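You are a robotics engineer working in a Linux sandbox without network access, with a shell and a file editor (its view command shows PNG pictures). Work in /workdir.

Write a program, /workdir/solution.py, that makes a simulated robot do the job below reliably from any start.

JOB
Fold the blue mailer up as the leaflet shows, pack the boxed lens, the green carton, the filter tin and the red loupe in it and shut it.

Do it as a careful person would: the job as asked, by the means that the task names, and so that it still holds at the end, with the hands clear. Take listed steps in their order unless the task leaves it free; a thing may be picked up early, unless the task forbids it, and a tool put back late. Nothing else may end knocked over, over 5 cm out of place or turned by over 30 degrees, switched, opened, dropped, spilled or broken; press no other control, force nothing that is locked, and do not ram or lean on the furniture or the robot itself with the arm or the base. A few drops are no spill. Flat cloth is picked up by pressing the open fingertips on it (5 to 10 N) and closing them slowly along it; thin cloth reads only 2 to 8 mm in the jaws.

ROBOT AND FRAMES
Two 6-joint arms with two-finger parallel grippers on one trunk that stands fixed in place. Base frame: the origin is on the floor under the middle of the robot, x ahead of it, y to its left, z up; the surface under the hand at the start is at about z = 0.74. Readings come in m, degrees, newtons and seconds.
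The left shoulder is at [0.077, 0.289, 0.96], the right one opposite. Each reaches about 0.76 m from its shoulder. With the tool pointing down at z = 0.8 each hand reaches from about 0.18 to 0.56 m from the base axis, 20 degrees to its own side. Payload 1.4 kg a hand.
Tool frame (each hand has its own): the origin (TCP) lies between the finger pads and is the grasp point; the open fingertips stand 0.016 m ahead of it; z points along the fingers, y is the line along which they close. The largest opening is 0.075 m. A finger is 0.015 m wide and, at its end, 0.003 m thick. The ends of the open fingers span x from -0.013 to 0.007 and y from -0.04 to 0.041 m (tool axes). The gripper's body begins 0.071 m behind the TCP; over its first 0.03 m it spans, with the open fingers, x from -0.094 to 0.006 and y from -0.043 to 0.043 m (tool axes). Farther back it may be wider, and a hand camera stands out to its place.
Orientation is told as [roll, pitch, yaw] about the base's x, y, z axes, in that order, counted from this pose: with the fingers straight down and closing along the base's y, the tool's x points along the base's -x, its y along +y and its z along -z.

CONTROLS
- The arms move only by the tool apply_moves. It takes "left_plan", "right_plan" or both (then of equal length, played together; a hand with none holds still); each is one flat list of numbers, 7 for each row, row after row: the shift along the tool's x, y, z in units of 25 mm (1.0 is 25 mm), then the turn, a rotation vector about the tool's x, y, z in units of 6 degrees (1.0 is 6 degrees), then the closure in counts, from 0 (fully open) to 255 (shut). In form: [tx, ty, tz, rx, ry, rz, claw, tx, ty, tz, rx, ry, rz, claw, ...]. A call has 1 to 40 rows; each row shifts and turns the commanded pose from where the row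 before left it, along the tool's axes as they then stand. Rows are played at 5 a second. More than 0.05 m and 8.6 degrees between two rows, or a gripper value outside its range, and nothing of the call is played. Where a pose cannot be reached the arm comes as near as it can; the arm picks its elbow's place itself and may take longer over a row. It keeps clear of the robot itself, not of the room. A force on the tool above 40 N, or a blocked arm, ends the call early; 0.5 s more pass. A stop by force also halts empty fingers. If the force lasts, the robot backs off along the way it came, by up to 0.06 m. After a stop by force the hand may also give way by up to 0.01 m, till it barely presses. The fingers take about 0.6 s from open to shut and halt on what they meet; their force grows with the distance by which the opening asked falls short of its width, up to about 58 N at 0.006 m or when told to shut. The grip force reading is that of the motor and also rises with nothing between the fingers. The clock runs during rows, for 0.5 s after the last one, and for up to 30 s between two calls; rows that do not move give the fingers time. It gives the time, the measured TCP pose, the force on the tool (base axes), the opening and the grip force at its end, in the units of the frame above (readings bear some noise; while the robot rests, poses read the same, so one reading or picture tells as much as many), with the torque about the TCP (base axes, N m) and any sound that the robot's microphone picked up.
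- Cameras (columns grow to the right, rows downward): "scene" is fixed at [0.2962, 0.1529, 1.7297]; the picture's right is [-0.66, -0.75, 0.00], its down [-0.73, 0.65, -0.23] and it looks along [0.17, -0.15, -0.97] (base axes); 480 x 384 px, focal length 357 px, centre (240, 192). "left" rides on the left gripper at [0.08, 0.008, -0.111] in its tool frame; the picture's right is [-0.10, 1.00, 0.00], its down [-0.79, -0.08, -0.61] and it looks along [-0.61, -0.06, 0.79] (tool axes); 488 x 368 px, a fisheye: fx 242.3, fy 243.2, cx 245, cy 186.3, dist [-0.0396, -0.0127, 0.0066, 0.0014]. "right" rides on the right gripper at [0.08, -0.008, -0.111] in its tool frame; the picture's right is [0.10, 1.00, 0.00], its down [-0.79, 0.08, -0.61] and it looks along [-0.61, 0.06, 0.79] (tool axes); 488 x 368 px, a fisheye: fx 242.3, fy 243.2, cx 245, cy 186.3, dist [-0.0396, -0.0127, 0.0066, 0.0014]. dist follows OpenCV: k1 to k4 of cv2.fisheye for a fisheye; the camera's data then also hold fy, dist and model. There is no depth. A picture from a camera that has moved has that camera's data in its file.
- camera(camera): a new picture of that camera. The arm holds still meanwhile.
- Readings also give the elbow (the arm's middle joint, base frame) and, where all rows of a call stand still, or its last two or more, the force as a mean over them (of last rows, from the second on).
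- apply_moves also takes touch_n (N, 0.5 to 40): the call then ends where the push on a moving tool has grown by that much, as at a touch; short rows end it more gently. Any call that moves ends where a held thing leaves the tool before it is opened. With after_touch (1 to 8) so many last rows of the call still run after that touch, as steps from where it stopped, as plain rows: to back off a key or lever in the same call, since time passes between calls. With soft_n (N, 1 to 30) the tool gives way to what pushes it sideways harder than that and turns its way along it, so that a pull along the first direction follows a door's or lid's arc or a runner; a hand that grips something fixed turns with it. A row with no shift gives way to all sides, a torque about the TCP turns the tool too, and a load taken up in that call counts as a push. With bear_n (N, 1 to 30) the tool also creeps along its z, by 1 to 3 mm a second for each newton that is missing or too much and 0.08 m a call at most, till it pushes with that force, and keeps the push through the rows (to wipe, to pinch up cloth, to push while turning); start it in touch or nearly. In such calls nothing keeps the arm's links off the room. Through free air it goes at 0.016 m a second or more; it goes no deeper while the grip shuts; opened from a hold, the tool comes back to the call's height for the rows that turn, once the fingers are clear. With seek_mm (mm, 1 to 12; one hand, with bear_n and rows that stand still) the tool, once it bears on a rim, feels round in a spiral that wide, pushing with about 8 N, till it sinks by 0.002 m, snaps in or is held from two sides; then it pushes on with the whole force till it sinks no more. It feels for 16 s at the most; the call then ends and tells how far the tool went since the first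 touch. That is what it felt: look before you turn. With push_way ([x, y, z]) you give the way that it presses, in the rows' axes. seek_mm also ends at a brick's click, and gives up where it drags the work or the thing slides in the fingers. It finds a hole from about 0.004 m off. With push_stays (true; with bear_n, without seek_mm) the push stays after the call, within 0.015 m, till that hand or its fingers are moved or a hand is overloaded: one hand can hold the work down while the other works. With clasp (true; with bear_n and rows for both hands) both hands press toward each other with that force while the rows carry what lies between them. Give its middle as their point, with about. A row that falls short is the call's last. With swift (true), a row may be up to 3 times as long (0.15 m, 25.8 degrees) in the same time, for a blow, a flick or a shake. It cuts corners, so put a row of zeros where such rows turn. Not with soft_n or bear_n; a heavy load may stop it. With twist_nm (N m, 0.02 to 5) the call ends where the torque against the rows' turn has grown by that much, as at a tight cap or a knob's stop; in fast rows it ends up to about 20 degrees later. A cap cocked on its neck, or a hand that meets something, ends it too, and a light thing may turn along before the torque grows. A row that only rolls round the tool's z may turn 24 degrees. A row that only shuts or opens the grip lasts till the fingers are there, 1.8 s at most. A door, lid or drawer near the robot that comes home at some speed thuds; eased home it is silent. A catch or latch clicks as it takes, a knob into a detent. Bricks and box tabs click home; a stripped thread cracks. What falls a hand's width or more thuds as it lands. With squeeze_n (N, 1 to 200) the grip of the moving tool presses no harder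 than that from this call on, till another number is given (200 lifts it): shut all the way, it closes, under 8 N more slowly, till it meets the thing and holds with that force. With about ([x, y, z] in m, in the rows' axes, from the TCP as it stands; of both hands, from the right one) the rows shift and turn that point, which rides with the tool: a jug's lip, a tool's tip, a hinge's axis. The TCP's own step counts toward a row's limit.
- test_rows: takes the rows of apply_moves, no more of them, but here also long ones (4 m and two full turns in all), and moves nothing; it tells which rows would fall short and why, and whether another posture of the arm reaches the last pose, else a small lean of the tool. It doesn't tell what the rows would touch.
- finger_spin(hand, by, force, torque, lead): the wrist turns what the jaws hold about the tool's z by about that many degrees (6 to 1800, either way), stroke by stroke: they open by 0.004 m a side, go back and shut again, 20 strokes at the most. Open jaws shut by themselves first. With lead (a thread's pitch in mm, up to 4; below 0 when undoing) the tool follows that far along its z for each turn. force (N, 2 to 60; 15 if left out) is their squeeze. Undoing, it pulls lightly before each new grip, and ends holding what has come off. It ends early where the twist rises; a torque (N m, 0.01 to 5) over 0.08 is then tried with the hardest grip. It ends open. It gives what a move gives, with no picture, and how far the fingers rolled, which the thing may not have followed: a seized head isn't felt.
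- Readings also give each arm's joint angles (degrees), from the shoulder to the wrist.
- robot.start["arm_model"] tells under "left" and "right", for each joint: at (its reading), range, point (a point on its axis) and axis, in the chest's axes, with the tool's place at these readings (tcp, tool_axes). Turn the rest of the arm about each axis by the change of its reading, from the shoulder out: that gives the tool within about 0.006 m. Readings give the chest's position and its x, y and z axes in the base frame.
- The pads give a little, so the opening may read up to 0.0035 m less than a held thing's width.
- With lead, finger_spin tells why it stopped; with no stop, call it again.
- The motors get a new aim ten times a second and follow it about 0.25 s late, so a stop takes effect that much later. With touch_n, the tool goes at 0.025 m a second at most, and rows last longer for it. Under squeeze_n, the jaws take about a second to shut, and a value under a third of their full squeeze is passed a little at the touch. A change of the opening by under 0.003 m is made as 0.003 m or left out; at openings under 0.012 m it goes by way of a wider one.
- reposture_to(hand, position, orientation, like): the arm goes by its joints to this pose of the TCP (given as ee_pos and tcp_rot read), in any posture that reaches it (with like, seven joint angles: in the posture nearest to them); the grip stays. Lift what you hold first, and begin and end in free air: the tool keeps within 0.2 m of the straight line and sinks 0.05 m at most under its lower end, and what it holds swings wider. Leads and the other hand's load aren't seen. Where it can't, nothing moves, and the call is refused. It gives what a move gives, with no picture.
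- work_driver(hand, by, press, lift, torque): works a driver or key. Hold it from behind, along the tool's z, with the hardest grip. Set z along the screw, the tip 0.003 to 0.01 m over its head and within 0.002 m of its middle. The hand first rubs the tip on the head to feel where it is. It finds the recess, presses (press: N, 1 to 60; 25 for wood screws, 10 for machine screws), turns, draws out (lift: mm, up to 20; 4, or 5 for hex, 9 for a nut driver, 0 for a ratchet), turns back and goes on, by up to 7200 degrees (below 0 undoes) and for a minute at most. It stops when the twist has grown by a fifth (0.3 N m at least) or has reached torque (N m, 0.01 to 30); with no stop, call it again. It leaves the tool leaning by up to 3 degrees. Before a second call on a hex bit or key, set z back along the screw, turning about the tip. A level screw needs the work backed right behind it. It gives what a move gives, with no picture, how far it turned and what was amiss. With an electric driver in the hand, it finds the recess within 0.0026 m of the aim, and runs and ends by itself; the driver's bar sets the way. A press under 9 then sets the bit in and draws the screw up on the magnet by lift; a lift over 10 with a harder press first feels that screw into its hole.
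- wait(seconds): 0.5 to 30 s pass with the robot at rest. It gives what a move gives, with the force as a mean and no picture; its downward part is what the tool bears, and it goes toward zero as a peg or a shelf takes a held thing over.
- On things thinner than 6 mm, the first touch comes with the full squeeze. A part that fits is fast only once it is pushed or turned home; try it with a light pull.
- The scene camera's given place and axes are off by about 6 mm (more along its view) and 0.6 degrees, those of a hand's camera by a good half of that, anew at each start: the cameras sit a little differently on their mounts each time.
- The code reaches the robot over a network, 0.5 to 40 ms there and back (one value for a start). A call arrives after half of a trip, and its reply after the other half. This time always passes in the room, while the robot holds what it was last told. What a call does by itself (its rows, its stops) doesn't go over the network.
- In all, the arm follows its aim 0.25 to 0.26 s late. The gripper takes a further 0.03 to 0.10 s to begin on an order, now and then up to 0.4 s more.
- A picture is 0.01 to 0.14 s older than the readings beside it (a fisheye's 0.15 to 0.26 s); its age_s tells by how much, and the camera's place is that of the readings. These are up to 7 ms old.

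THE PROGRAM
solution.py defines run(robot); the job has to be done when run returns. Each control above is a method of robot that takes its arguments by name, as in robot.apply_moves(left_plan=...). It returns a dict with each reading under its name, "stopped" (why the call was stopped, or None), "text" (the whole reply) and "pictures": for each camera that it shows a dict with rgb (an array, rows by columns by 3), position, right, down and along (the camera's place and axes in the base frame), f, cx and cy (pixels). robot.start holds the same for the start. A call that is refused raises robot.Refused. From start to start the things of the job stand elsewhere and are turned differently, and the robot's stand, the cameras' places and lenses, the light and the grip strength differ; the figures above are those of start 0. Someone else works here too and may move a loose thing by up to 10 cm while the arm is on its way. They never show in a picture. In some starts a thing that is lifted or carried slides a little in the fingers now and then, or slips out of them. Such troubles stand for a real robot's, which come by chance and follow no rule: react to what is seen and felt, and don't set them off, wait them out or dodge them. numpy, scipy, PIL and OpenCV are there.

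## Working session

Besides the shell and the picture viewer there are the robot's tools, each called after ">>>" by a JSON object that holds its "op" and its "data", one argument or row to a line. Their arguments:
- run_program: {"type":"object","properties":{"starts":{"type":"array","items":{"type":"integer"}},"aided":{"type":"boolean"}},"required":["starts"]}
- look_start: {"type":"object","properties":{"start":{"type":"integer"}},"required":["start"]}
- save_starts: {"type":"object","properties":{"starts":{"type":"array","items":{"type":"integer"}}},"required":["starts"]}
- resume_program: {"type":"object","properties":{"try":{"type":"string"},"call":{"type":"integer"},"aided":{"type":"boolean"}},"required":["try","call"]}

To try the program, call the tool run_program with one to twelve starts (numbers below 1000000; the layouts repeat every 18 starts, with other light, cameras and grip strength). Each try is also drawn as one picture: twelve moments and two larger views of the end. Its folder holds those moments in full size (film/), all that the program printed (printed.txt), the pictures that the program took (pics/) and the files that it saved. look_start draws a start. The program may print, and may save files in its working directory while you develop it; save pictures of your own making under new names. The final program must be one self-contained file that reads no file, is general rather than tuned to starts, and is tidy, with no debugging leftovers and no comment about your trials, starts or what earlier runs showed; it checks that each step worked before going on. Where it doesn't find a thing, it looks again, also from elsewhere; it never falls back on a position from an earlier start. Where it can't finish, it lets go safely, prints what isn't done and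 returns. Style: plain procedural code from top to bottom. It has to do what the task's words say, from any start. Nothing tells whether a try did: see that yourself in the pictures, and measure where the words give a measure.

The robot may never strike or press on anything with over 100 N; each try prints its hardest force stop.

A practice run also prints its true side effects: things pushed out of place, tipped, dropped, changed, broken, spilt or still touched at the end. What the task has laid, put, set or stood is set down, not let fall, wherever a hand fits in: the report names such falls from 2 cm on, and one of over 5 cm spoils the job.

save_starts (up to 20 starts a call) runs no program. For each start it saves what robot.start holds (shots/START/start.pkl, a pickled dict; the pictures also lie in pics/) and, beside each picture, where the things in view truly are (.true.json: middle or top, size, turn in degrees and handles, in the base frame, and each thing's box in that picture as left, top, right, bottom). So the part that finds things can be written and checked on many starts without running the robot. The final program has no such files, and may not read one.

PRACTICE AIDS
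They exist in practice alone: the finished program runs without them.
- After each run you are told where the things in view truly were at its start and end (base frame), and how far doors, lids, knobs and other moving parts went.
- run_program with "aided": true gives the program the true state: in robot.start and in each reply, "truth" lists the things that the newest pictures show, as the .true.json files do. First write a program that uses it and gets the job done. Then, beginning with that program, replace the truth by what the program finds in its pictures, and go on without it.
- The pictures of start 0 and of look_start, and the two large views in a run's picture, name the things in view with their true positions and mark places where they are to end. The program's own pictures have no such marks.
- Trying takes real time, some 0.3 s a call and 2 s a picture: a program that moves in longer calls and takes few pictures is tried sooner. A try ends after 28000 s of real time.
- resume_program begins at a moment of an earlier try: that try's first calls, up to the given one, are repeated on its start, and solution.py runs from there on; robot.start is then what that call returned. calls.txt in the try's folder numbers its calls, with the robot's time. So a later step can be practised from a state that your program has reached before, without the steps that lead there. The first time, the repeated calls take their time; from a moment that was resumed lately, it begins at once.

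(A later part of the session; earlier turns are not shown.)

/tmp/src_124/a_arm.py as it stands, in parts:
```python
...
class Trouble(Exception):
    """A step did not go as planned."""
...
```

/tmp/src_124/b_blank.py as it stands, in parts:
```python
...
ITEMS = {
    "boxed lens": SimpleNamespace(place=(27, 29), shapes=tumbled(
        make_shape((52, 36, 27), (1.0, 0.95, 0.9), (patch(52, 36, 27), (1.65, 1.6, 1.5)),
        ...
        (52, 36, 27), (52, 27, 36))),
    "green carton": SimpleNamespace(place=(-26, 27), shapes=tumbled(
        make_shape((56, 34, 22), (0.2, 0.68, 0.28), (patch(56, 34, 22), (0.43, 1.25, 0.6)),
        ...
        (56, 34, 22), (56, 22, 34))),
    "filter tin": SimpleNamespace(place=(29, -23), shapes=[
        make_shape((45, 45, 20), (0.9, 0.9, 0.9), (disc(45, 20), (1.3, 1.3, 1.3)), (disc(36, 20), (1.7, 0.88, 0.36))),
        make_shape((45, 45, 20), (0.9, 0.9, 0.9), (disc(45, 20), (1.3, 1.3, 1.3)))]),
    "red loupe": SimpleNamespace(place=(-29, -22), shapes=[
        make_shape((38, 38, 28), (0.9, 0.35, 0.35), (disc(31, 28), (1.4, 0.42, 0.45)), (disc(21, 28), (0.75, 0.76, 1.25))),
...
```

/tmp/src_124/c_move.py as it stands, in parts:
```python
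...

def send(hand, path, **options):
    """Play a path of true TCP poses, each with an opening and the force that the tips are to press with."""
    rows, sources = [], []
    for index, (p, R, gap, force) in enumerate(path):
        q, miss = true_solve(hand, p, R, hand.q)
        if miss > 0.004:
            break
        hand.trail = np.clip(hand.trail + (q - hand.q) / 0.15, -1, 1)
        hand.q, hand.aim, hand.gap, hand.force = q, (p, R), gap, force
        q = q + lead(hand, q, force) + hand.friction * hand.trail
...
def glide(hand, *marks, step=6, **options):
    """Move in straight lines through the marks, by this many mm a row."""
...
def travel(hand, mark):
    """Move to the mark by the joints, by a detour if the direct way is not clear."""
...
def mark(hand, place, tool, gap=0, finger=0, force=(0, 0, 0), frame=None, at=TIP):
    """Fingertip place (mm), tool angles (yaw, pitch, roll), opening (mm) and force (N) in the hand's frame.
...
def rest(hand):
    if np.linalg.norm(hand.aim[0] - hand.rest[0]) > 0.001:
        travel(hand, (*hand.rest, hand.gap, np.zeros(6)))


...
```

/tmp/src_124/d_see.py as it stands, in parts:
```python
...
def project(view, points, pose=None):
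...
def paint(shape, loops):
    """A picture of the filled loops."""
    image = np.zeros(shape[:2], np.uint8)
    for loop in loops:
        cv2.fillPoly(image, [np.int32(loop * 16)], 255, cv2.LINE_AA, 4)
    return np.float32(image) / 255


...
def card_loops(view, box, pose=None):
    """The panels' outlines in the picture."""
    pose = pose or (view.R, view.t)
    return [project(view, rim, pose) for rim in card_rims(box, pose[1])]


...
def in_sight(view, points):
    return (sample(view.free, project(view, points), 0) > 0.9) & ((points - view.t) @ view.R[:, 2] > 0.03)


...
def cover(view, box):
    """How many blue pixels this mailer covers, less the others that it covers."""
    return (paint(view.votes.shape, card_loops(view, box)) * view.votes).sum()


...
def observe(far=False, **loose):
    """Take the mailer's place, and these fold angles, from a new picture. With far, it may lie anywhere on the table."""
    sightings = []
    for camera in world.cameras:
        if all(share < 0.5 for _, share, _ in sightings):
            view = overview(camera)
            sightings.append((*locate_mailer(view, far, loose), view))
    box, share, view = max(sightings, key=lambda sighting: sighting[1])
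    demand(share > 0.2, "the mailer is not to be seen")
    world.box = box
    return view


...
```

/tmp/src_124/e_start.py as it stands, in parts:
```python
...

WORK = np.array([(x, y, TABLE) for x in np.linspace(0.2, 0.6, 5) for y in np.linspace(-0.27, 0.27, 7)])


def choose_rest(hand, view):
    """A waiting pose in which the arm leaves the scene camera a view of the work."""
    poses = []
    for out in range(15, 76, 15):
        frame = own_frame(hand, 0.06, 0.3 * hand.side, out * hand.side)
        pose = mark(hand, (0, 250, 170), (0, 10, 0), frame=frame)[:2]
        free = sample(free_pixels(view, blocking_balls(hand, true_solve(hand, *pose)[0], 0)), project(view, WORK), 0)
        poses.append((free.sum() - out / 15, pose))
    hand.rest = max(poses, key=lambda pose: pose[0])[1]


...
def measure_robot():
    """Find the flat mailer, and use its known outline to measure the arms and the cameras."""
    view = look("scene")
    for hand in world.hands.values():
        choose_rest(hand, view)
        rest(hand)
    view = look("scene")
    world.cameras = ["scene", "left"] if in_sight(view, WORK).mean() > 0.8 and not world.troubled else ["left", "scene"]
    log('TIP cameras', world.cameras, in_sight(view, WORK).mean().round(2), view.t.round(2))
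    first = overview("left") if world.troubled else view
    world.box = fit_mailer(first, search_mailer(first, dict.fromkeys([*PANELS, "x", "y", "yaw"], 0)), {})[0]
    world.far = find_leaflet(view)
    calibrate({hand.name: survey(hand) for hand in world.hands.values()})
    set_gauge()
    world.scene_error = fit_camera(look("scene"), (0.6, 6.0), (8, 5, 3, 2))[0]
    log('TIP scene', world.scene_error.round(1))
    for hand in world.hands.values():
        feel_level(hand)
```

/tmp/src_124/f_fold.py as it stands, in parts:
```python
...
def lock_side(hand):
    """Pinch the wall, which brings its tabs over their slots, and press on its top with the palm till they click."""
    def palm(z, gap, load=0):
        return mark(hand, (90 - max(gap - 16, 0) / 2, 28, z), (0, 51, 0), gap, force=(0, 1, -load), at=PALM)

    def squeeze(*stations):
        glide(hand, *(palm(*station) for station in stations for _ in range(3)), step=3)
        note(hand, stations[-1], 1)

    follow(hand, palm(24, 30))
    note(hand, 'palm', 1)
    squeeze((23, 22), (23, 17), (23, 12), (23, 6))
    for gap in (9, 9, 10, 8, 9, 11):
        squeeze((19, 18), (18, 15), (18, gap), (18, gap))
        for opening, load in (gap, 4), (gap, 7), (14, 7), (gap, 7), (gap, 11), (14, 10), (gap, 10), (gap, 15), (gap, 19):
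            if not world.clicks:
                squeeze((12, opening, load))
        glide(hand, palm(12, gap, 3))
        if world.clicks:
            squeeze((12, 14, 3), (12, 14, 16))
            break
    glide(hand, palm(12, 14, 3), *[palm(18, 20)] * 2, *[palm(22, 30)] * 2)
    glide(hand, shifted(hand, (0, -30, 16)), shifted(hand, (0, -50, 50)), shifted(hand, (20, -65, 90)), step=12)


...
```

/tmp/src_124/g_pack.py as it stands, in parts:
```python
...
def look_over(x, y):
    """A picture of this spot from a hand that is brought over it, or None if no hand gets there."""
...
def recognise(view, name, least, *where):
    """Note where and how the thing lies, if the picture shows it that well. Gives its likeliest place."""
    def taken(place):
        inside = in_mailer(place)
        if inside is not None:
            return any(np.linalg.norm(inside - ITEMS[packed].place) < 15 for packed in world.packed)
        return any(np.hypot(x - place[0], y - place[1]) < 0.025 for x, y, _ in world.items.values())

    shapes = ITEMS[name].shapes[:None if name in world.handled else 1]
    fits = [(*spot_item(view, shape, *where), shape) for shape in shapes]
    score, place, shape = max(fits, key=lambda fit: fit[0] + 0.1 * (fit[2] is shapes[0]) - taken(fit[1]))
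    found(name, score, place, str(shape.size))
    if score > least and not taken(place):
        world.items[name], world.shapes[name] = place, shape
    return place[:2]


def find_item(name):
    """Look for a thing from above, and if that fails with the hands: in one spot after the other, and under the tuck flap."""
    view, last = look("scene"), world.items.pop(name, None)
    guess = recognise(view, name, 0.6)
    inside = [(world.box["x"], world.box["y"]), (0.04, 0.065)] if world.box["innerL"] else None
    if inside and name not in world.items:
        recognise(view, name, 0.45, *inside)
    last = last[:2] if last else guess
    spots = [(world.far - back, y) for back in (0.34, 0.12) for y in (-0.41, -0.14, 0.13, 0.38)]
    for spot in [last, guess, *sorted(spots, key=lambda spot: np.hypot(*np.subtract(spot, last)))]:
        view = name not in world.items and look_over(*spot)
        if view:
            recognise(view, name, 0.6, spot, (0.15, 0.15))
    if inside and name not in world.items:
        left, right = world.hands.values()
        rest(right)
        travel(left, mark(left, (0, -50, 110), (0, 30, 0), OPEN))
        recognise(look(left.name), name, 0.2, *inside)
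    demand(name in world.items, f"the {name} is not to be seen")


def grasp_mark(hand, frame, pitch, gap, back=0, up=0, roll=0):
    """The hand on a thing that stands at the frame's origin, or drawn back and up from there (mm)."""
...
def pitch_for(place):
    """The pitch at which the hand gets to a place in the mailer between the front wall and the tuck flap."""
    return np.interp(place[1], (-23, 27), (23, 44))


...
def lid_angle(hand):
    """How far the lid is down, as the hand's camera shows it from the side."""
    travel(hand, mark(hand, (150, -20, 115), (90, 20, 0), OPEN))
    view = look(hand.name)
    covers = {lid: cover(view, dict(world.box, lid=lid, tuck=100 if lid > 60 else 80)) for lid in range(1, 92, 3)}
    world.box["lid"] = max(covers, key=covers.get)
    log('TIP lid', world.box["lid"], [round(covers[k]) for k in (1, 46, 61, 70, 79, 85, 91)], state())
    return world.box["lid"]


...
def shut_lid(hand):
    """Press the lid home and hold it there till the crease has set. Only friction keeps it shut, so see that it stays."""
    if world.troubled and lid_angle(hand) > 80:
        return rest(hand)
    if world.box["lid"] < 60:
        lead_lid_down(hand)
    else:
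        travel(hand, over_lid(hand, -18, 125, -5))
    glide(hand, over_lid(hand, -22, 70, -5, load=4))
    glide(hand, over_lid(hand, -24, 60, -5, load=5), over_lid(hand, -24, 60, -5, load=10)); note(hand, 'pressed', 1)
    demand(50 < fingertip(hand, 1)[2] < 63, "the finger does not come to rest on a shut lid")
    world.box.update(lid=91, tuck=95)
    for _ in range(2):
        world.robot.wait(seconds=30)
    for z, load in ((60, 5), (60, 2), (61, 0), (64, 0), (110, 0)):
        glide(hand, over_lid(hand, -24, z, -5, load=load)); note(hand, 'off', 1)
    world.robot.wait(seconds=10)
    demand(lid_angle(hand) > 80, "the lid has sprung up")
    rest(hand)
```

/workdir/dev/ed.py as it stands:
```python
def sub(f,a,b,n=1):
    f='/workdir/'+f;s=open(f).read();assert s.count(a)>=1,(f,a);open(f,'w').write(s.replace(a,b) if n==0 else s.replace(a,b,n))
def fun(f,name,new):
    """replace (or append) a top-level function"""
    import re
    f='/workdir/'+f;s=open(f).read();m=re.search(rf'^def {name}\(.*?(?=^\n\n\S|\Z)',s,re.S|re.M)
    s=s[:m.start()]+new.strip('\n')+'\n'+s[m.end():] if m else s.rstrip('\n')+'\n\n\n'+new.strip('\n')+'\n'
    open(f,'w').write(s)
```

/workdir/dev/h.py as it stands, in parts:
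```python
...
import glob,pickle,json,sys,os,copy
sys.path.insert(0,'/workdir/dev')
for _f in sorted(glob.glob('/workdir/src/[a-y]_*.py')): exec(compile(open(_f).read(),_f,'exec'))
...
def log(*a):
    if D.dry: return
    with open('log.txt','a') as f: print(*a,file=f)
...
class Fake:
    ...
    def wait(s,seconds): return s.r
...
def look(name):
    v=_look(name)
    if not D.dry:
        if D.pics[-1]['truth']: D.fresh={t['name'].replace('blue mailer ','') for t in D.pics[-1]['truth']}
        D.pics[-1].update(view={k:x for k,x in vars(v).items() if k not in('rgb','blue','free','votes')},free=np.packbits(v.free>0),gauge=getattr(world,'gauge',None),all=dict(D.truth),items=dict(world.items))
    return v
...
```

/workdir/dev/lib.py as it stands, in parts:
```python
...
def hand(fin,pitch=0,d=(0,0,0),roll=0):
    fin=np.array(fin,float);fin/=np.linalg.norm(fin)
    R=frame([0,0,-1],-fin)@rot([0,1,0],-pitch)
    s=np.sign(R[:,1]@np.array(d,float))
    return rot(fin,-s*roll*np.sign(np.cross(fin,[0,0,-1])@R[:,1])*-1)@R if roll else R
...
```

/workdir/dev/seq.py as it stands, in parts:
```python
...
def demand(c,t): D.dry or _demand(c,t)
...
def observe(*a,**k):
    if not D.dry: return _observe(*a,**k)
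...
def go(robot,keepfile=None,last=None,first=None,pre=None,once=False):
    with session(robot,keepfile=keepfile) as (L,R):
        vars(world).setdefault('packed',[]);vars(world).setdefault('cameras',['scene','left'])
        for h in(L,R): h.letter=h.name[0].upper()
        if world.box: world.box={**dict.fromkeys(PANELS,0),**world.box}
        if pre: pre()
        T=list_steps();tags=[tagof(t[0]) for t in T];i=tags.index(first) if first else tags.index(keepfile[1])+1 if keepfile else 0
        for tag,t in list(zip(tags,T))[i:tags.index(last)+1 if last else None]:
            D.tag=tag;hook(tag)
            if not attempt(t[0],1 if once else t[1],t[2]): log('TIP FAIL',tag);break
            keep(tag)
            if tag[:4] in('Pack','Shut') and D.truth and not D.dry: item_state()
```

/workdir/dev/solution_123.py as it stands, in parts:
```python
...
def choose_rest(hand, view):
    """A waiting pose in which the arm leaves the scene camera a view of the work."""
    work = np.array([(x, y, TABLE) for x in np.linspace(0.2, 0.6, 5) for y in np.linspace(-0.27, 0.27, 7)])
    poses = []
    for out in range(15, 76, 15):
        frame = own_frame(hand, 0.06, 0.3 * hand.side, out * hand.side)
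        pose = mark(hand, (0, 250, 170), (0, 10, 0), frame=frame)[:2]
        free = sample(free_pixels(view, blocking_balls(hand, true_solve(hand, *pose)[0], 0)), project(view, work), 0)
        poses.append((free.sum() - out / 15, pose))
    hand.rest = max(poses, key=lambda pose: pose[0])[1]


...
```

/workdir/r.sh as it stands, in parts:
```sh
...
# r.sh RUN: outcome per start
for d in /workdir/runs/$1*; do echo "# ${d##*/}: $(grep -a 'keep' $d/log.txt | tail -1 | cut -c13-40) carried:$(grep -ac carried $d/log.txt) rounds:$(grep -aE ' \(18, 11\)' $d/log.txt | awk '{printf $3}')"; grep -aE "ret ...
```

View /tmp/v.png

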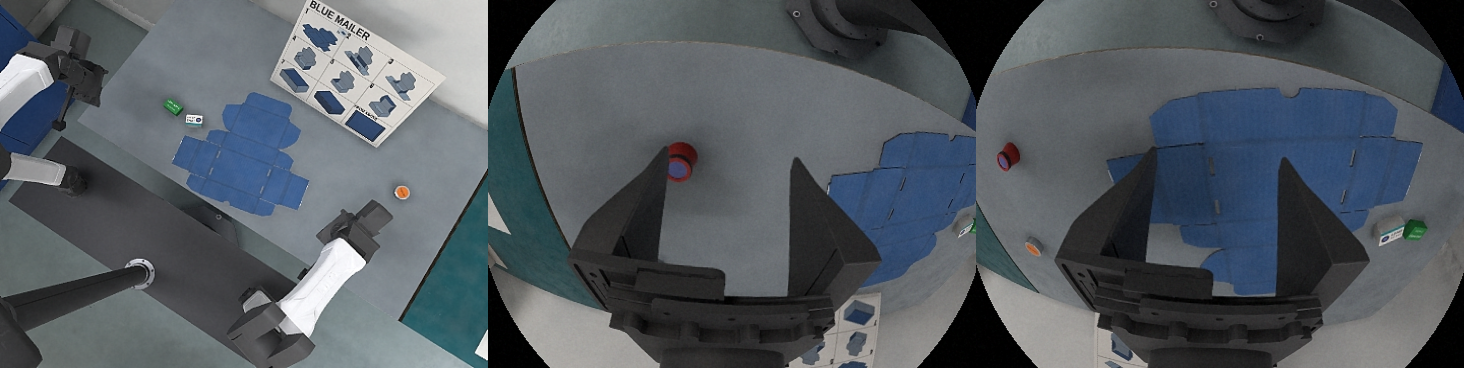

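```bash
cd /workdir; cat > /tmp/p.py <<'E'
import sys;sys.path.insert(0,'/workdir/dev')
from ed import *
f='src/g_pack.py'
sub(f,'Gives its likeliest place."""','Gives its likeliest place, if any is likely."""')
sub(f,'''    return place[:2]

''','''    return place[:2] if score > 0.2 else None

''')
fun(f,'find_item','''def find_item(name):
    """Look for a thing from above, and if that fails with the hands: in one spot after the other, and under the tuck flap."""
    view, last = look("scene"), world.items.pop(name, None)
    guess = recognise(view, name, 0.6)
    inside = [(world.box["x"], world.box["y"]), (0.04, 0.065)] if world.box["innerL"] else None
    if inside and name not in world.items:
        recognise(view, name, 0.45, *inside)
    last = last[:2] if last else guess
    spots = [(world.far - back, y) for back in (0.34, 0.12) for y in (-0.41, -0.14, 0.13, 0.38)]
    for spot in [last, guess, *sorted(spots, key=lambda spot: np.hypot(*np.subtract(spot, last or 0)))]:
        for _ in range(2):      # the second look is at what the first one hints at
            view = spot and name not in world.items and look_over(*spot)
            spot = view and recognise(view, name, 0.6, spot, (0.15, 0.15))
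        if name not in world.items:
            recognise(look("scene"), name, 0.6)
    if inside and name not in world.items:
        left, right = world.hands.values()
        rest(right)
        travel(left, mark(left, (0, -50, 110), (0, 30, 0), OPEN))
        recognise(look(left.name), name, 0.2, *inside)
    demand(name in world.items, f"the {name} is not to be seen")
''')
sub(f,'''dict(world.box, lid=lid, tuck=100 if lid > 60 else 80)) for''','''dict(world.box, lid=lid, tuck=100 if lid > 60 else 80), 0.25) for''')
sub(f,'''    for _ in range(2):
        world.robot.wait(seconds=30)
''','''    for _ in range(3 + 2 * world.troubled):
        world.robot.wait(seconds=30)
''')
sub(f,'wait(seconds=10)','wait(seconds=20)')
fun('src/d_see.py','cover','''def cover(view, box, worth=1):
    """How many blue pixels this mailer covers, each of that worth, less the others that it covers."""
    return (paint(view.votes.shape, card_loops(view, box)) * np.minimum(view.votes, worth)).sum()
''')
f='src/b_blank.py'
sub(f,'place=(27, 29)','place=(27, 31)');sub(f,'place=(-26, 27)','place=(-26, 30)');sub(f,'place=(29, -23)','place=(29, -20)');sub(f,'place=(-29, -22)','place=(-29, -21)')
sub('src/g_pack.py','np.interp(place[1], (-23, 27), (23, 44))','np.interp(place[1], (-21, 27), (23, 44))')
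E
python3 /tmp/p.py; grep -n "click" dev/h.py | cut -c1-160; for d in runs/118_* runs/126_*; do awk '/ palm /{printf "\n%s %s:", FILENAME, $3} /\(12, /{match($0,/\(12, [0-9]+, [0-9]+\) \[[^]]*\]/); s=substr($0,RSTART+5,RLENGTH-6); gsub(/[,)\[]/,"",s); n=split(s,a," "); printf " %s/%s:%s",a[1],a[2],a[n]} /lick/&&!/retry/{printf " CLICK"} /passed its limit/&&/ODD/{printf " STOP"}' $d/log.txt; done | sed 's#runs/##;s#/log.txt##;s/start//' | cut -c1-170
```

```text
18:        D.sounds+=[l for l in r.get('text','').split('\n') if 'click' in l or 'thud' in l]
49:    world.robot=Spy(robot);world.reply=robot.start;world.box={};world.far=0.6;world.items={};world.scene_error=np.zeros(6);world.clicks=0;world.handled=set()

118_36 r: 9/4:22 9/8:23 9/14:24 9/20:14 CLICK 14/16:14
118_36 l: 9/4:22 9/8:21 9/14:22 STOP
118_36 l: 9/4:19 9/8:20 9/14:19 STOP CLICK
118_39 r: 9/4:20 9/8:20 9/14:20 9/20:14 CLICK 14/16:14
118_39 l: 9/4:20 9/8:20 9/14:21 9/20:15 CLICK 14/16:14
118_41 r: 9/4:20 CLICK 14/16:14
118_41 l: 9/4:20 9/8:19 9/14:19 STOP CLICK STOP
118_43 r: 9/4:22 9/8:22 9/14:21 9/20:11 CLICK
118_43 l: 9/4:20 9/8:20 9/14:20 9/20:14 CLICK 14/16:14
118_45 r: 9/4:22 9/8:22 CLICK 14/16:14
118_45 l: 9/4:18 CLICK 14/16:13
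118_47 r: 9/4:17 9/8:15 CLICK STOP
118_47 l: CLICK 14/16:14
118_48 r: 9/4:20 CLICK 14/16:13
118_48 l: 9/4:21 9/8:22 9/14:21 9/20:13 CLICK 14/16:13 STOP
118_49 r: 9/4:23 9/8:19 CLICK 14/16:13
118_49 l: CLICK
118_50 r: CLICK 14/16:14
118_50 l: 9/4:20 CLICK
118_51 r: 9/4:23 9/8:21 9/14:15 CLICK 14/16:13
118_51 l: CLICK 14/16:12
118_52 r: 9/4:23 9/8:22 9/14:21 CLICK 14/16:14
118_52 l: 9/4:21 CLICK 14/16:12
118_53 r: 9/4:25 9/8:25 9/14:25 9/20:23 9/4:23 9/8:21 9/14:18 STOP
118_53 r: 9/4:25 9/8:24 9/14:24 9/20:11 CLICK 14/16:12
118_53 l: 9/4:18 9/8:18 9/14:18 9/20:12 CLICK 14/16:12
126_1907 r: 9/4:26 9/7:26 14/7:25 9/7:16 CLICK 14/16:12
126_1907 l: 9/4:24 9/7:24 14/7:22 9/7:13 CLICK 14/16:11
126_55 r: 9/4:24 9/7:25 STOP
126_57 r: 9/4:23 9/7:23 14/7:12 CLICK 14/16:12
126_57 l: CLICK 14/16:13
126_58 r: 9/4:23 9/7:21 14/7:14 CLICK 14/16:11
126_58 l: 9/4:11 CLICK 14/16:13
126_59 r: 9/4:25 9/7:22 14/7:15 CLICK 14/16:14
126_59 l: CLICK 14/16:15
126_60 r: 9/4:24 CLICK 14/16:14
126_60 l: 9/4:16 9/7:15 14/7:15 9/7:15 9/11:14 14/10:13 CLICK 14/16:15
126_61 r: CLICK 14/16:12
126_61 l: 9/4:20 9/7:20 14/7:14 CLICK 14/16:13
126_63 r: 9/4:21 CLICK 14/16:13
126_63 l: 9/4:25 9/7:24 14/7:16 9/7:16 9/11:16 14/10:16 9/10:16 9/15:16 9/19:16 9/4:18 CLICK 14/16:13
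126_64 r: CLICK 14/16:12
126_64 l: 9/4:22 9/7:22 STOP
126_64 l: 9/4:16 9/7:17 14/7:12 CLICK 14/16:12
126_66 r: 9/4:23 9/7:22 14/7:13 CLICK 14/16:13
126_66 l: 9/4:24 9/7:23 STOP
126_66 l: 9/4:19 9/7:19 CLICK 14/16:13
126_68 r: 9/4:26 9/7:26 14/7:15 9/7:16 9/11:15 14/10:16 9/10:14 9/15:15 CLICK 14/16:14
126_68 l: CLICK 14/16:11
```

```bash
cd /workdir; cat > /tmp/p.py <<'E'
import sys;sys.path.insert(0,'/workdir/dev')
from ed import *
f='src/c_move.py'
sub(f,'''def send(hand, path, **options):
    """Play a path of true TCP poses, each with an opening and the force that the tips are to press with."""''','''def send(hand, path, snaps=False, **options):
    """Play a path of true TCP poses, each with an opening and the force that the tips are to press with.

    With snaps, the card may give way with a jolt. That ends the path, but is no trouble.
    """''')
sub(f,'''            row = re.search(r"row (\\d+).*held thing left", why)
            if row and not hand.load:      # card that gives way between the fingers reads as a thing that left them
                if pressing[3].any():
                    glide(partner, pressing)
                return send(hand, path[sources[min(k + int(row[1]) - 1, len(rows) - 1)]:], **options)
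            raise Trouble(f"the {hand.name} arm was stopped: {why}")
''','''            row = re.search(r"row (\\d+).*held thing left", why)      # card that gives way between the fingers also reads so
            if hand.load or not (row or snaps):
                raise Trouble(f"the {hand.name} arm was stopped: {why}")
            if pressing[3].any():
                glide(partner, pressing)
            return row and send(hand, path[sources[min(k + int(row[1]) - 1, len(rows) - 1)]:], snaps, **options)
''')
f='src/f_fold.py'
sub(f,'for _ in range(3)), step=3)','for _ in range(3)), step=3, snaps=True)')
sub(f,'''        for opening, load in (gap, 4), (gap, 7), (14, 7), (gap, 7), (gap, 11), (14, 10), (gap, 10), (gap, 15), (gap, 19):
''','''        for opening, load in (gap, 1), (14, 1), (gap, 4), (14, 4), (gap, 7), (14, 7), (gap, 11), (14, 10), (gap, 15), (gap, 19):
''')
sub('src/d_see.py','for camera in world.cameras:','for camera in ("left", "scene"):')
sub('src/d_see.py','''"""Take the mailer's place, and these fold angles, from a new picture. With far, it may lie anywhere on the table."""''','''"""Take the mailer's place, and these fold angles, from a new picture or two. With far, it may lie anywhere on the table."""''')
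f='src/e_start.py'
sub(f,'''    world.cameras = ["scene", "left"] if in_sight(view, WORK).mean() > 0.8 and not world.troubled else ["left", "scene"]
    log('TIP cameras', world.cameras, in_sight(view, WORK).mean().round(2), view.t.round(2))
''','')
sub(f,'''WORK = np.array([(x, y, TABLE) for x in np.linspace(0.2, 0.6, 5) for y in np.linspace(-0.27, 0.27, 7)])


def choose_rest(hand, view):
    """A waiting pose in which the arm leaves the scene camera a view of the work."""
''','''def choose_rest(hand, view):
    """A waiting pose in which the arm leaves the scene camera a view of the work."""
    work = np.array([(x, y, TABLE) for x in np.linspace(0.2, 0.6, 5) for y in np.linspace(-0.27, 0.27, 7)])
''')
sub(f,'project(view, WORK), 0)','project(view, work), 0)')
f='src/h_job.py'
sub(f,'''    if world.box:
        with suppress(Trouble):
            observe(**{panel: 10 for panel in ("back", "outerL", "outerR") if 10 < world.box[panel] < 87})
''','''    if world.box:
        if world.box["back"] > 80 and max(world.box["innerL"], world.box["innerR"]) < 90:
            world.box["back"] = 75      # till a side is locked, the back wall springs back
        with suppress(Trouble):
            observe(**{panel: 10 for panel in ("back", "outerL", "outerR") if 10 < world.box[panel] < 87})
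''')
E
python3 /tmp/p.py; sed -i "s/;vars(world).setdefault('cameras',\['scene','left'\])//" dev/seq.py; grep -n "keep CreasRightSide" runs/126_start55/log.txt | cut -c1-60; cat > solution.py <<'E'
exec(open('/workdir/dev/seq.py').read())
def run(robot): go(robot,('126_start55','CreasRightSide'))
E
```

```text
173:TIP == keep CreasRightSide call 512 front=85
```

```bash
cd /workdir; cat > solution.py <<'E'
exec(open('/workdir/dev/seq.py').read())
def run(robot): go(robot)
if __name__=='__main__': go(Fake(8),('126_start61','CreasRightSide'),last='LockRightSide');go(Fake(8),('126_start61','PackLoupe'));go(Fake(8),('126_start62','FindTin'),last='FindLoupe')
E
cd /tmp; time python3 /workdir/solution.py 2>&1 | tail | cut -c1-250; rm -rf /tmp/src_127; cp -r /workdir/src /tmp/src_127
```

```text
  near ('LockRightSide', 'r', 'innerR') (-11, array([90, 28, 12]))
  near ('LockRightSide', 'r', 'topR') (3, array([ 80, -10,  53]))
  near ('LockRightSide', 'l', 'wingL') (-10, array([ 69, 102,  95]))
  near ('LockRightSide', 'r', 'innerR') (-11, array([90, 28, 12]))
  near ('LockRightSide', 'r', 'topR') (3, array([ 80, -10,  53]))
  near ('ShutLid', 'r', 'tuck') (-9, array([  0,   5, 140]))
  near ('LockRightSide', 'l', 'wingL') (-10, array([ 69, 102,  95]))
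  near ('LockRightSide', 'r', 'innerR') (-11, array([90, 28, 12]))
  near ('LockRightSide', 'r', 'topR') (3, array([ 80, -10,  53]))
  near ('ShutLid', 'r', 'tuck') (-9, array([  0,   5, 140]))
real	0m4.107s
user	0m4.136s
sys	0m0.120s
```

>>> {"op": "run_program", "data": {
  "starts": [55,62,57,65,67,69,70,71,72,73],
  "aided": true
}}

```text
start 55: the program ran to its end; ended at 1066 s after 514 calls; force stops 0; side effects: mailer lid is still touched; mailer left dust is still touched; mailer right side is still touched; mailer right inner is still touched; picture: runs/127_start55/film.png
truly, at the start (base frame, m): blue mailer middle [0.426, 0.044, 0.741], turned 145.0 degrees; boxed lens middle [0.304, 0.465, 0.753], turned 174.0 degrees; blue mailer inside top [0.424, 0.041, 0.743], turned 145.0 degrees; green carton middle [0.387, 0.293, 0.751], turned -65.0 degrees; filter tin middle [0.238, -0.251, 0.75], turned 77.0 degrees; red loupe middle [0.368, -0.317, 0.754], turned 46.0 degrees; blue mailer right front ear middle [0.382, 0.182, 0.741], turned to -0.0 degrees (shut 90.0, open 0.0); blue mailer right outer wall middle [0.326, 0.115, 0.741], turned to -0.0 degrees (shut 90.0, open 0.0); blue mailer right wall top middle [0.3, 0.134, 0.741], turned to 0.0 degrees (shut 90.0, open 0.0); blue mailer right inner wall middle [0.274, 0.152, 0.741], turned to 0.0 degrees (shut 90.0, open 0.0); blue mailer front wall middle [0.477, 0.115, 0.741], turned to 0.0 degrees (shut 90.0, open 0.0); blue mailer lid middle [0.325, -0.098, 0.741], turned to -0.0 degrees (shut 90.0, open 0.0); blue mailer right back ear middle [0.281, 0.041, 0.741], turned to 0.0 degrees (shut 90.0, open 0.0); blue mailer tuck flap middle [0.277, -0.165, 0.741],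 turned to -0.0 degrees (shut 90.0, open 0.0); blue mailer right lid wing middle [0.24, -0.039, 0.741], turned to 0.0 degrees (shut 90.0, open 0.0); blue mailer back wall middle [0.375, -0.028, 0.741], turned to -0.0 degrees (shut 90.0, open 0.0)
truly, at the end (base frame, m): blue mailer middle [0.387, 0.003, 0.742], turned -90.0 degrees; boxed lens middle [0.304, 0.465, 0.753], turned 174.0 degrees; blue mailer inside top [0.391, 0.003, 0.743], turned -90.0 degrees; green carton middle [0.466, 0.391, 0.751], turned 28.0 degrees; filter tin middle [0.381, -0.412, 0.75], turned -44.0 degrees; red loupe middle [0.499, -0.409, 0.754], turned 96.0 degrees; blue mailer right back ear middle [0.421, -0.087, 0.77], turned to 89.6 degrees (shut 90.0, open 0.0); blue mailer left lid wing middle [0.448, 0.107, 0.858], turned to -0.5 degrees (shut 90.0, open 0.0); blue mailer right inner wall middle [0.387, -0.084, 0.773], turned to 109.1 degrees (shut 90.0, open 0.0); blue mailer right outer wall middle [0.387, -0.09, 0.771], turned to 89.9 degrees (shut 90.0, open 0.0); blue mailer right wall top middle [0.387, -0.087, 0.801], turned to 71.0 degrees (shut 90.0, open 0.0); blue mailer right front ear middle [0.352, -0.087, 0.771], turned to 89.6 degrees (shut 90.0, open 0.0); blue mailer lid middle [0.448, 0.003, 0.857], turned to 0.2 degrees (shut 90.0, open 0.0); blue mailer left back ear middle [0.446, 0.119, 0.769], turned to 0.1 degrees (shut 90.0, open 0.0); blue mailer right lid wing middle [0.448, -0.1, 0.858], turned to 0.1 degrees (shut 90.0, open 0.0); blue mailer back wall middle [0.446, 0.003, 0.771], turned to 88.9 degrees (shut 90.0, open 0.0)
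truly, parts that move: blue mailer right front ear turns from 90 (shut) to 0 (open) degrees: -0 at the start, -73.8 to 170.4 on the way, 89.6 at the end; blue mailer right outer wall turns from 90 (shut) to 0 (open) degrees: -0 at the start, -0 to 91 on the way, 89.9 at the end; blue mailer right wall top turns from 90 (shut) to 0 (open) degrees: 0 at the start, 0 to 98.8 on the way, 71 at the end; blue mailer right inner wall turns from 90 (shut) to 0 (open) degrees: 0 at the start, 0 to 109.1 on the way, 109.1 at the end; blue mailer front wall turns from 90 (shut) to 0 (open) degrees: 0 at the start, 0 to 161 on the way, 86.2 at the end; blue mailer lid turns from 90 (shut) to 0 (open) degrees: -0 at the start, -0 to 11.9 on the way, 0.2 at the end; blue mailer right back ear turns from 90 (shut) to 0 (open) degrees: 0 at the start, 0 to 172 on the way, 89.6 at the end; blue mailer tuck flap turns from 90 (shut) to 0 (open) degrees: -0 at the start, -0 to 172 on the way, 85.6 at the end

start 62: the program ran to its end; ended at 987 s after 489 calls; force stops 0; side effects: mailer lid is still touched; mailer left dust is still touched; mailer right side is still touched; mailer right inner is still touched; picture: runs/127_start62/film.png
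truly, at the start (base frame, m): blue mailer middle [0.371, -0.049, 0.741], turned -78.0 degrees; boxed lens middle [0.436, 0.169, 0.753], turned 118.0 degrees; blue mailer inside top [0.375, -0.048, 0.743], turned -78.0 degrees; green carton middle [0.441, 0.258, 0.751], turned -96.0 degrees; filter tin middle [0.585, -0.509, 0.75], turned 54.0 degrees; red loupe middle [0.358, -0.454, 0.754], turned 132.0 degrees; blue mailer left outer wall middle [0.346, 0.071, 0.741], turned to -0.0 degrees (shut 90.0, open 0.0); blue mailer left wall top middle [0.34, 0.103, 0.741], turned to 0.0 degrees (shut 90.0, open 0.0); blue mailer right front ear middle [0.309, -0.18, 0.741], turned to -0.0 degrees (shut 90.0, open 0.0); blue mailer left inner wall middle [0.333, 0.134, 0.741], turned to 0.0 degrees (shut 90.0, open 0.0); blue mailer left front ear middle [0.263, 0.047, 0.741], turned to -0.0 degrees (shut 90.0, open 0.0); blue mailer right wall top middle [0.402, -0.201, 0.741], turned to 0.0 degrees (shut 90.0, open 0.0); blue mailer right outer wall middle [0.396, -0.169, 0.741], turned to -0.0 degrees (shut 90.0, open 0.0); blue mailer right inner wall middle [0.409, -0.232, 0.741], turned to 0.0 degrees (shut 90.0, open 0.0); blue mailer left back ear middle [0.433, 0.082, 0.741], turned to 0.0 degrees (shut 90.0, open 0.0); blue mailer front wall middle [0.285, -0.067, 0.741], turned to 0.0 degrees (shut 90.0, open 0.0)
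truly, at the end (base frame, m): blue mailer middle [0.391, 0.006, 0.742], turned -87.0 degrees; boxed lens middle [0.379, 0.398, 0.753], turned 151.0 degrees; blue mailer inside top [0.395, 0.006, 0.743], turned -87.0 degrees; green carton middle [0.552, 0.402, 0.751], turned -59.0 degrees; filter tin middle [0.585, -0.509, 0.75], turned 54.0 degrees; red loupe middle [0.358, -0.454, 0.754], turned 132.0 degrees; blue mailer right back ear middle [0.43, -0.082, 0.771], turned to 89.6 degrees (shut 90.0, open 0.0); blue mailer right outer wall middle [0.396, -0.087, 0.771], turned to 89.9 degrees (shut 90.0, open 0.0); blue mailer right inner wall middle [0.396, -0.081, 0.773], turned to 108.2 degrees (shut 90.0, open 0.0); blue mailer left lid wing middle [0.447, 0.113, 0.858], turned to 0.2 degrees (shut 90.0, open 0.0); blue mailer right wall top middle [0.396, -0.084, 0.801], turned to 71.9 degrees (shut 90.0, open 0.0); blue mailer right front ear middle [0.361, -0.086, 0.771], turned to 89.6 degrees (shut 90.0, open 0.0); blue mailer lid middle [0.453, 0.01, 0.857], turned to 3.4 degrees (shut 90.0, open 0.0); blue mailer left back ear middle [0.445, 0.125, 0.769], turned to -1.2 degrees (shut 90.0, open 0.0); blue mailer back wall middle [0.451, 0.01, 0.771], turned to 86.8 degrees (shut 90.0, open 0.0); blue mailer right lid wing middle [0.458, -0.094, 0.858], turned to 1.1 degrees (shut 90.0, open 0.0)
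truly, parts that move: blue mailer left outer wall turns from 90 (shut) to 0 (open) degrees: -0 at the start, -0 to 0.8 on the way, 0.4 at the end; blue mailer left wall top turns from 90 (shut) to 0 (open) degrees: 0 at the start, -0.3 to 0 on the way, -0 at the end; blue mailer right front ear turns from 90 (shut) to 0 (open) degrees: -0 at the start, -76.6 to 170.3 on the way, 89.6 at the end; blue mailer left inner wall turns from 90 (shut) to 0 (open) degrees: 0 at the start, -0.2 to 0 on the way, -0 at the end; blue mailer left front ear turns from 90 (shut) to 0 (open) degrees: -0 at the start, -76.6 to -0 on the way, -37 at the end; blue mailer right wall top turns from 90 (shut) to 0 (open) degrees: 0 at the start, -0.1 to 98.5 on the way, 71.9 at the end; blue mailer right outer wall turns from 90 (shut) to 0 (open) degrees: -0 at the start, -0 to 90.6 on the way, 89.9 at the end; blue mailer right inner wall turns from 90 (shut) to 0 (open) degrees: 0 at the start, 0 to 108.5 on the way, 108.2 at the end
Trying to clear the green carton away: the green carton is no longer where it was.

start 57: the program ran to its end; ended at 1183 s after 552 calls; force stops 0; side effects: mailer lid is still touched; mailer left dust is still touched; mailer right side is still touched; mailer right inner is still touched; picture: runs/127_start57/film.png
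truly, at the start (base frame, m): blue mailer middle [0.401, 0.036, 0.741], turned -69.0 degrees; boxed lens middle [0.477, 0.282, 0.753], turned -70.0 degrees; blue mailer inside top [0.405, 0.037, 0.743], turned -69.0 degrees; green carton middle [0.352, 0.294, 0.751], turned 22.0 degrees; filter tin middle [0.354, -0.229, 0.75], turned 145.0 degrees; red loupe middle [0.66, -0.083, 0.754], turned -6.0 degrees; blue mailer right front ear middle [0.361, -0.104, 0.741], turned to -0.0 degrees (shut 90.0, open 0.0); blue mailer front wall middle [0.319, 0.005, 0.741], turned to 0.0 degrees (shut 90.0, open 0.0); blue mailer right outer wall middle [0.444, -0.079, 0.741], turned to -0.0 degrees (shut 90.0, open 0.0); blue mailer right wall top middle [0.456, -0.109, 0.741], turned to 0.0 degrees (shut 90.0, open 0.0); blue mailer left front ear middle [0.279, 0.113, 0.741], turned to -0.0 degrees (shut 90.0, open 0.0); blue mailer right inner wall middle [0.467, -0.139, 0.741], turned to 0.0 degrees (shut 90.0, open 0.0); blue mailer left outer wall middle [0.357, 0.15, 0.741], turned to -0.0 degrees (shut 90.0, open 0.0); blue mailer left inner wall middle [0.335, 0.21, 0.741], turned to 0.0 degrees (shut 90.0, open 0.0); blue mailer right back ear middle [0.523, -0.042, 0.741], turned to 0.0 degrees (shut 90.0, open 0.0); blue mailer back wall middle [0.483, 0.067, 0.741], turned to -0.0 degrees (shut 90.0, open 0.0)
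truly, at the end (base frame, m): blue mailer middle [0.397, 0.007, 0.741], turned -85.0 degrees; boxed lens middle [0.441, 0.411, 0.753], turned -59.0 degrees; blue mailer inside top [0.401, 0.008, 0.743], turned -85.0 degrees; green carton middle [0.562, 0.402, 0.751], turned 121.0 degrees; filter tin middle [0.39, -0.394, 0.75], turned 85.0 degrees; red loupe middle [0.576, -0.392, 0.754], turned -126.0 degrees; blue mailer right inner wall middle [0.404, -0.079, 0.773], turned to 109.0 degrees (shut 90.0, open 0.0); blue mailer right outer wall middle [0.404, -0.086, 0.771], turned to 89.8 degrees (shut 90.0, open 0.0); blue mailer right back ear middle [0.438, -0.08, 0.77], turned to 89.5 degrees (shut 90.0, open 0.0); blue mailer left lid wing middle [0.449, 0.115, 0.858], turned to -0.5 degrees (shut 90.0, open 0.0); blue mailer right wall top middle [0.404, -0.082, 0.801], turned to 69.6 degrees (shut 90.0, open 0.0); blue mailer right front ear middle [0.37, -0.085, 0.771], turned to 89.5 degrees (shut 90.0, open 0.0); blue mailer lid middle [0.457, 0.012, 0.857], turned to 1.6 degrees (shut 90.0, open 0.0); blue mailer left back ear middle [0.447, 0.128, 0.769], turned to -0.1 degrees (shut 90.0, open 0.0); blue mailer right lid wing middle [0.466, -0.091, 0.858], turned to 0.2 degrees (shut 90.0, open 0.0); blue mailer back wall middle [0.457, 0.012, 0.771], turned to 88.4 degrees (shut 90.0, open 0.0)
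truly, parts that move: blue mailer right front ear turns from 90 (shut) to 0 (open) degrees: -0 at the start, -75.5 to 168.6 on the way, 89.5 at the end; blue mailer front wall turns from 90 (shut) to 0 (open) degrees: 0 at the start, -0.1 to 161.1 on the way, 86.6 at the end; blue mailer right outer wall turns from 90 (shut) to 0 (open) degrees: -0 at the start, -0 to 90.6 on the way, 89.8 at the end; blue mailer right wall top turns from 90 (shut) to 0 (open) degrees: 0 at the start, -0.1 to 99.3 on the way, 69.6 at the end; blue mailer left front ear turns from 90 (shut) to 0 (open) degrees: -0 at the start, -75.5 to -0 on the way, -36.9 at the end; blue mailer right inner wall turns from 90 (shut) to 0 (open) degrees: 0 at the start, 0 to 109 on the way, 109 at the end; blue mailer left outer wall turns from 90 (shut) to 0 (open) degrees: -0 at the start, -0.7 to 0.8 on the way, 0.7 at the end; blue mailer left inner wall turns from 90 (shut) to 0 (open) degrees: 0 at the start, -0.2 to 0.1 on the way, 0.1 at the end

start 65: the program ran to its end; ended at 1127 s after 525 calls; force stops 0; side effects: mailer lid is still touched; mailer left dust is still touched; mailer right side is still touched; mailer right inner is still touched; picture: runs/127_start65/film.png
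truly, at the start (base frame, m): blue mailer middle [0.486, -0.035, 0.741], turned 75.0 degrees; boxed lens middle [0.336, 0.29, 0.753], turned -96.0 degrees; blue mailer inside top [0.482, -0.034, 0.743], turned 75.0 degrees; green carton middle [0.622, 0.265, 0.751], turned -84.0 degrees; filter tin middle [0.637, -0.287, 0.75], turned -132.0 degrees; red loupe middle [0.415, -0.309, 0.754], turned 77.0 degrees; blue mailer right lid wing middle [0.343, 0.111, 0.741], turned to 0.0 degrees (shut 90.0, open 0.0); blue mailer lid middle [0.317, 0.011, 0.741], turned to -0.0 degrees (shut 90.0, open 0.0); blue mailer tuck flap middle [0.238, 0.032, 0.741], turned to -0.0 degrees (shut 90.0, open 0.0); blue mailer right back ear middle [0.432, 0.1, 0.741], turned to 0.0 degrees (shut 90.0, open 0.0); blue mailer back wall middle [0.401, -0.012, 0.741], turned to -0.0 degrees (shut 90.0, open 0.0); blue mailer left lid wing middle [0.289, -0.089, 0.741], turned to 0.0 degrees (shut 90.0, open 0.0); blue mailer right outer wall middle [0.518, 0.083, 0.741], turned to -0.0 degrees (shut 90.0, open 0.0); blue mailer right wall top middle [0.526, 0.115, 0.741], turned to 0.0 degrees (shut 90.0, open 0.0); blue mailer right inner wall middle [0.534, 0.145, 0.741], turned to 0.0 degrees (shut 90.0, open 0.0); blue mailer left back ear middle [0.372, -0.124, 0.741], turned to 0.0 degrees (shut 90.0, open 0.0)
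truly, at the end (base frame, m): blue mailer middle [0.404, 0.016, 0.742], turned -85.0 degrees; boxed lens middle [0.366, 0.368, 0.753], turned -44.0 degrees; blue mailer inside top [0.408, 0.017, 0.743], turned -85.0 degrees; green carton middle [0.393, 0.431, 0.757], turned -28.0 degrees; filter tin middle [0.52, -0.387, 0.75], turned -52.0 degrees; red loupe middle [0.404, -0.388, 0.754], turned 16.0 degrees; blue mailer right outer wall middle [0.412, -0.077, 0.771], turned to 89.9 degrees (shut 90.0, open 0.0); blue mailer right inner wall middle [0.412, -0.07, 0.772], turned to 99.6 degrees (shut 90.0, open 0.0); blue mailer right back ear middle [0.446, -0.07, 0.77], turned to 89.6 degrees (shut 90.0, open 0.0); blue mailer left lid wing middle [0.455, 0.125, 0.858], turned to -0.1 degrees (shut 90.0, open 0.0); blue mailer right wall top middle [0.412, -0.073, 0.8], turned to 80.9 degrees (shut 90.0, open 0.0); blue mailer right front ear middle [0.377, -0.077, 0.771], turned to 89.6 degrees (shut 90.0, open 0.0); blue mailer lid middle [0.464, 0.022, 0.857], turned to 2.5 degrees (shut 90.0, open 0.0); blue mailer left back ear middle [0.453, 0.137, 0.769], turned to -0.3 degrees (shut 90.0, open 0.0); blue mailer right lid wing middle [0.473, -0.081, 0.858], turned to 0.9 degrees (shut 90.0, open 0.0); blue mailer back wall middle [0.463, 0.022, 0.771], turned to 88.0 degrees (shut 90.0, open 0.0)
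truly, parts that move: blue mailer right lid wing turns from 90 (shut) to 0 (open) degrees: 0 at the start, 0 to 1 on the way, 0.9 at the end; blue mailer lid turns from 90 (shut) to 0 (open) degrees: -0 at the start, -2.2 to 11.5 on the way, 2.5 at the end; blue mailer tuck flap turns from 90 (shut) to 0 (open) degrees: -0 at the start, -0.1 to 172 on the way, 85.7 at the end; blue mailer right back ear turns from 90 (shut) to 0 (open) degrees: 0 at the start, -0.3 to 172 on the way, 89.6 at the end; blue mailer back wall turns from 90 (shut) to 0 (open) degrees: -0 at the start, -0.2 to 134.3 on the way, 88 at the end; blue mailer left lid wing turns from 90 (shut) to 0 (open) degrees: 0 at the start, -0.1 to 0.7 on the way, -0.1 at the end; blue mailer right outer wall turns from 90 (shut) to 0 (open) degrees: -0 at the start, -0 to 91.1 on the way, 89.9 at the end; blue mailer right wall top turns from 90 (shut) to 0 (open) degrees: 0 at the start, 0 to 98.6 on the way, 80.9 at the end
Trying to clear the boxed lens away: the boxed lens is no longer where it was.
Trying to clear the boxed lens away: the left arm was stopped: stopped in row 15 (left hand): the held thing left the tool; the commanded pose is now the measured one.

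start 67: the program ran to its end; ended at 996 s after 503 calls; force stops 0; side effects: mailer lid is still touched; mailer left dust is still touched; mailer right side is still touched; mailer right inner is still touched; picture: runs/127_start67/film.png
truly, at the start (base frame, m): blue mailer middle [0.325, 0.035, 0.741], turned -69.0 degrees; boxed lens middle [0.544, 0.278, 0.753], turned 35.0 degrees; blue mailer inside top [0.329, 0.036, 0.743], turned -69.0 degrees; green carton middle [0.374, 0.357, 0.751], turned 43.0 degrees; filter tin middle [0.401, -0.243, 0.75], turned -48.0 degrees; red loupe middle [0.264, -0.294, 0.754], turned 16.0 degrees; blue mailer right front ear middle [0.286, -0.105, 0.741], turned to -0.0 degrees (shut 90.0, open 0.0); blue mailer right outer wall middle [0.369, -0.08, 0.741], turned to -0.0 degrees (shut 90.0, open 0.0); blue mailer right wall top middle [0.38, -0.11, 0.741], turned to 0.0 degrees (shut 90.0, open 0.0); blue mailer right inner wall middle [0.392, -0.14, 0.741], turned to 0.0 degrees (shut 90.0, open 0.0); blue mailer front wall middle [0.243, 0.003, 0.741], turned to 0.0 degrees (shut 90.0, open 0.0); blue mailer left outer wall middle [0.281, 0.149, 0.741], turned to -0.0 degrees (shut 90.0, open 0.0); blue mailer left wall top middle [0.27, 0.179, 0.741], turned to 0.0 degrees (shut 90.0, open 0.0); blue mailer left back ear middle [0.365, 0.174, 0.741], turned to 0.0 degrees (shut 90.0, open 0.0); blue mailer left inner wall middle [0.259, 0.209, 0.741], turned to 0.0 degrees (shut 90.0, open 0.0); blue mailer right back ear middle [0.448, -0.043, 0.741], turned to 0.0 degrees (shut 90.0, open 0.0)
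truly, at the end (base frame, m): blue mailer middle [0.377, -0.005, 0.741], turned -88.0 degrees; boxed lens middle [0.575, 0.372, 0.753], turned 35.0 degrees; blue mailer inside top [0.381, -0.005, 0.743], turned -88.0 degrees; green carton middle [0.374, 0.357, 0.751], turned 43.0 degrees; filter tin middle [0.366, -0.413, 0.75], turned 32.0 degrees; red loupe middle [0.428, -0.413, 0.754], turned 98.0 degrees; blue mailer right inner wall middle [0.38, -0.082, 0.773], turned to 67.1 degrees (shut 90.0, open 0.0); blue mailer right back ear middle [0.414, -0.094, 0.77], turned to 89.4 degrees (shut 90.0, open 0.0); blue mailer right outer wall middle [0.38, -0.099, 0.771], turned to 88.9 degrees (shut 90.0, open 0.0); blue mailer left lid wing middle [0.434, 0.101, 0.858], turned to 0.0 degrees (shut 90.0, open 0.0); blue mailer right wall top middle [0.38, -0.096, 0.799], turned to 92.9 degrees (shut 90.0, open 0.0); blue mailer right front ear middle [0.345, -0.096, 0.771], turned to 89.4 degrees (shut 90.0, open 0.0); blue mailer lid middle [0.438, -0.003, 0.857], turned to 0.8 degrees (shut 90.0, open 0.0); blue mailer left back ear middle [0.432, 0.113, 0.769], turned to -1.2 degrees (shut 90.0, open 0.0); blue mailer right lid wing middle [0.442, -0.106, 0.858], turned to 0.1 degrees (shut 90.0, open 0.0); blue mailer back wall middle [0.437, -0.003, 0.771], turned to 88.3 degrees (shut 90.0, open 0.0)
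truly, parts that move: blue mailer right front ear turns from 90 (shut) to 0 (open) degrees: -0 at the start, -78.9 to 170.1 on the way, 89.4 at the end; blue mailer right outer wall turns from 90 (shut) to 0 (open) degrees: -0 at the start, -0 to 90.8 on the way, 88.9 at the end; blue mailer right wall top turns from 90 (shut) to 0 (open) degrees: 0 at the start, 0 to 99.2 on the way, 92.9 at the end; blue mailer right inner wall turns from 90 (shut) to 0 (open) degrees: 0 at the start, 0 to 75 on the way, 67.1 at the end; blue mailer front wall turns from 90 (shut) to 0 (open) degrees: 0 at the start, 0 to 161.7 on the way, 86.3 at the end; blue mailer left outer wall turns from 90 (shut) to 0 (open) degrees: -0 at the start, -0 to 0.3 on the way, 0.3 at the end; blue mailer left wall top turns from 90 (shut) to 0 (open) degrees: 0 at the start, 0 to 0 on the way, 0 at the end; blue mailer left back ear turns from 90 (shut) to 0 (open) degrees: 0 at the start, -1.7 to 0.1 on the way, -1.2 at the end
Trying to clear the boxed lens away: the boxed lens is no longer where it was.

start 69: the program ran to its end; ended at 1145 s after 550 calls; force stops 0; side effects: mailer lid is still touched; mailer left dust is still touched; mailer right side is still touched; mailer right inner is still touched; picture: runs/127_start69/film.png
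truly, at the start (base frame, m): blue mailer middle [0.409, -0.049, 0.741], turned -109.0 degrees; boxed lens middle [0.576, 0.228, 0.753], turned -111.0 degrees; blue mailer inside top [0.413, -0.05, 0.743], turned -109.0 degrees; green carton middle [0.465, 0.236, 0.751], turned 135.0 degrees; filter tin middle [0.616, -0.313, 0.75], turned -62.0 degrees; red loupe middle [0.442, -0.297, 0.754], turned 111.0 degrees; blue mailer right inner wall middle [0.348, -0.225, 0.741], turned to 0.0 degrees (shut 90.0, open 0.0); blue mailer right wall top middle [0.358, -0.195, 0.741], turned to 0.0 degrees (shut 90.0, open 0.0); blue mailer right outer wall middle [0.369, -0.164, 0.741], turned to -0.0 degrees (shut 90.0, open 0.0); blue mailer right front ear middle [0.289, -0.13, 0.741], turned to -0.0 degrees (shut 90.0, open 0.0); blue mailer right back ear middle [0.453, -0.187, 0.741], turned to 0.0 degrees (shut 90.0, open 0.0); blue mailer left inner wall middle [0.471, 0.128, 0.741], turned to 0.0 degrees (shut 90.0, open 0.0)
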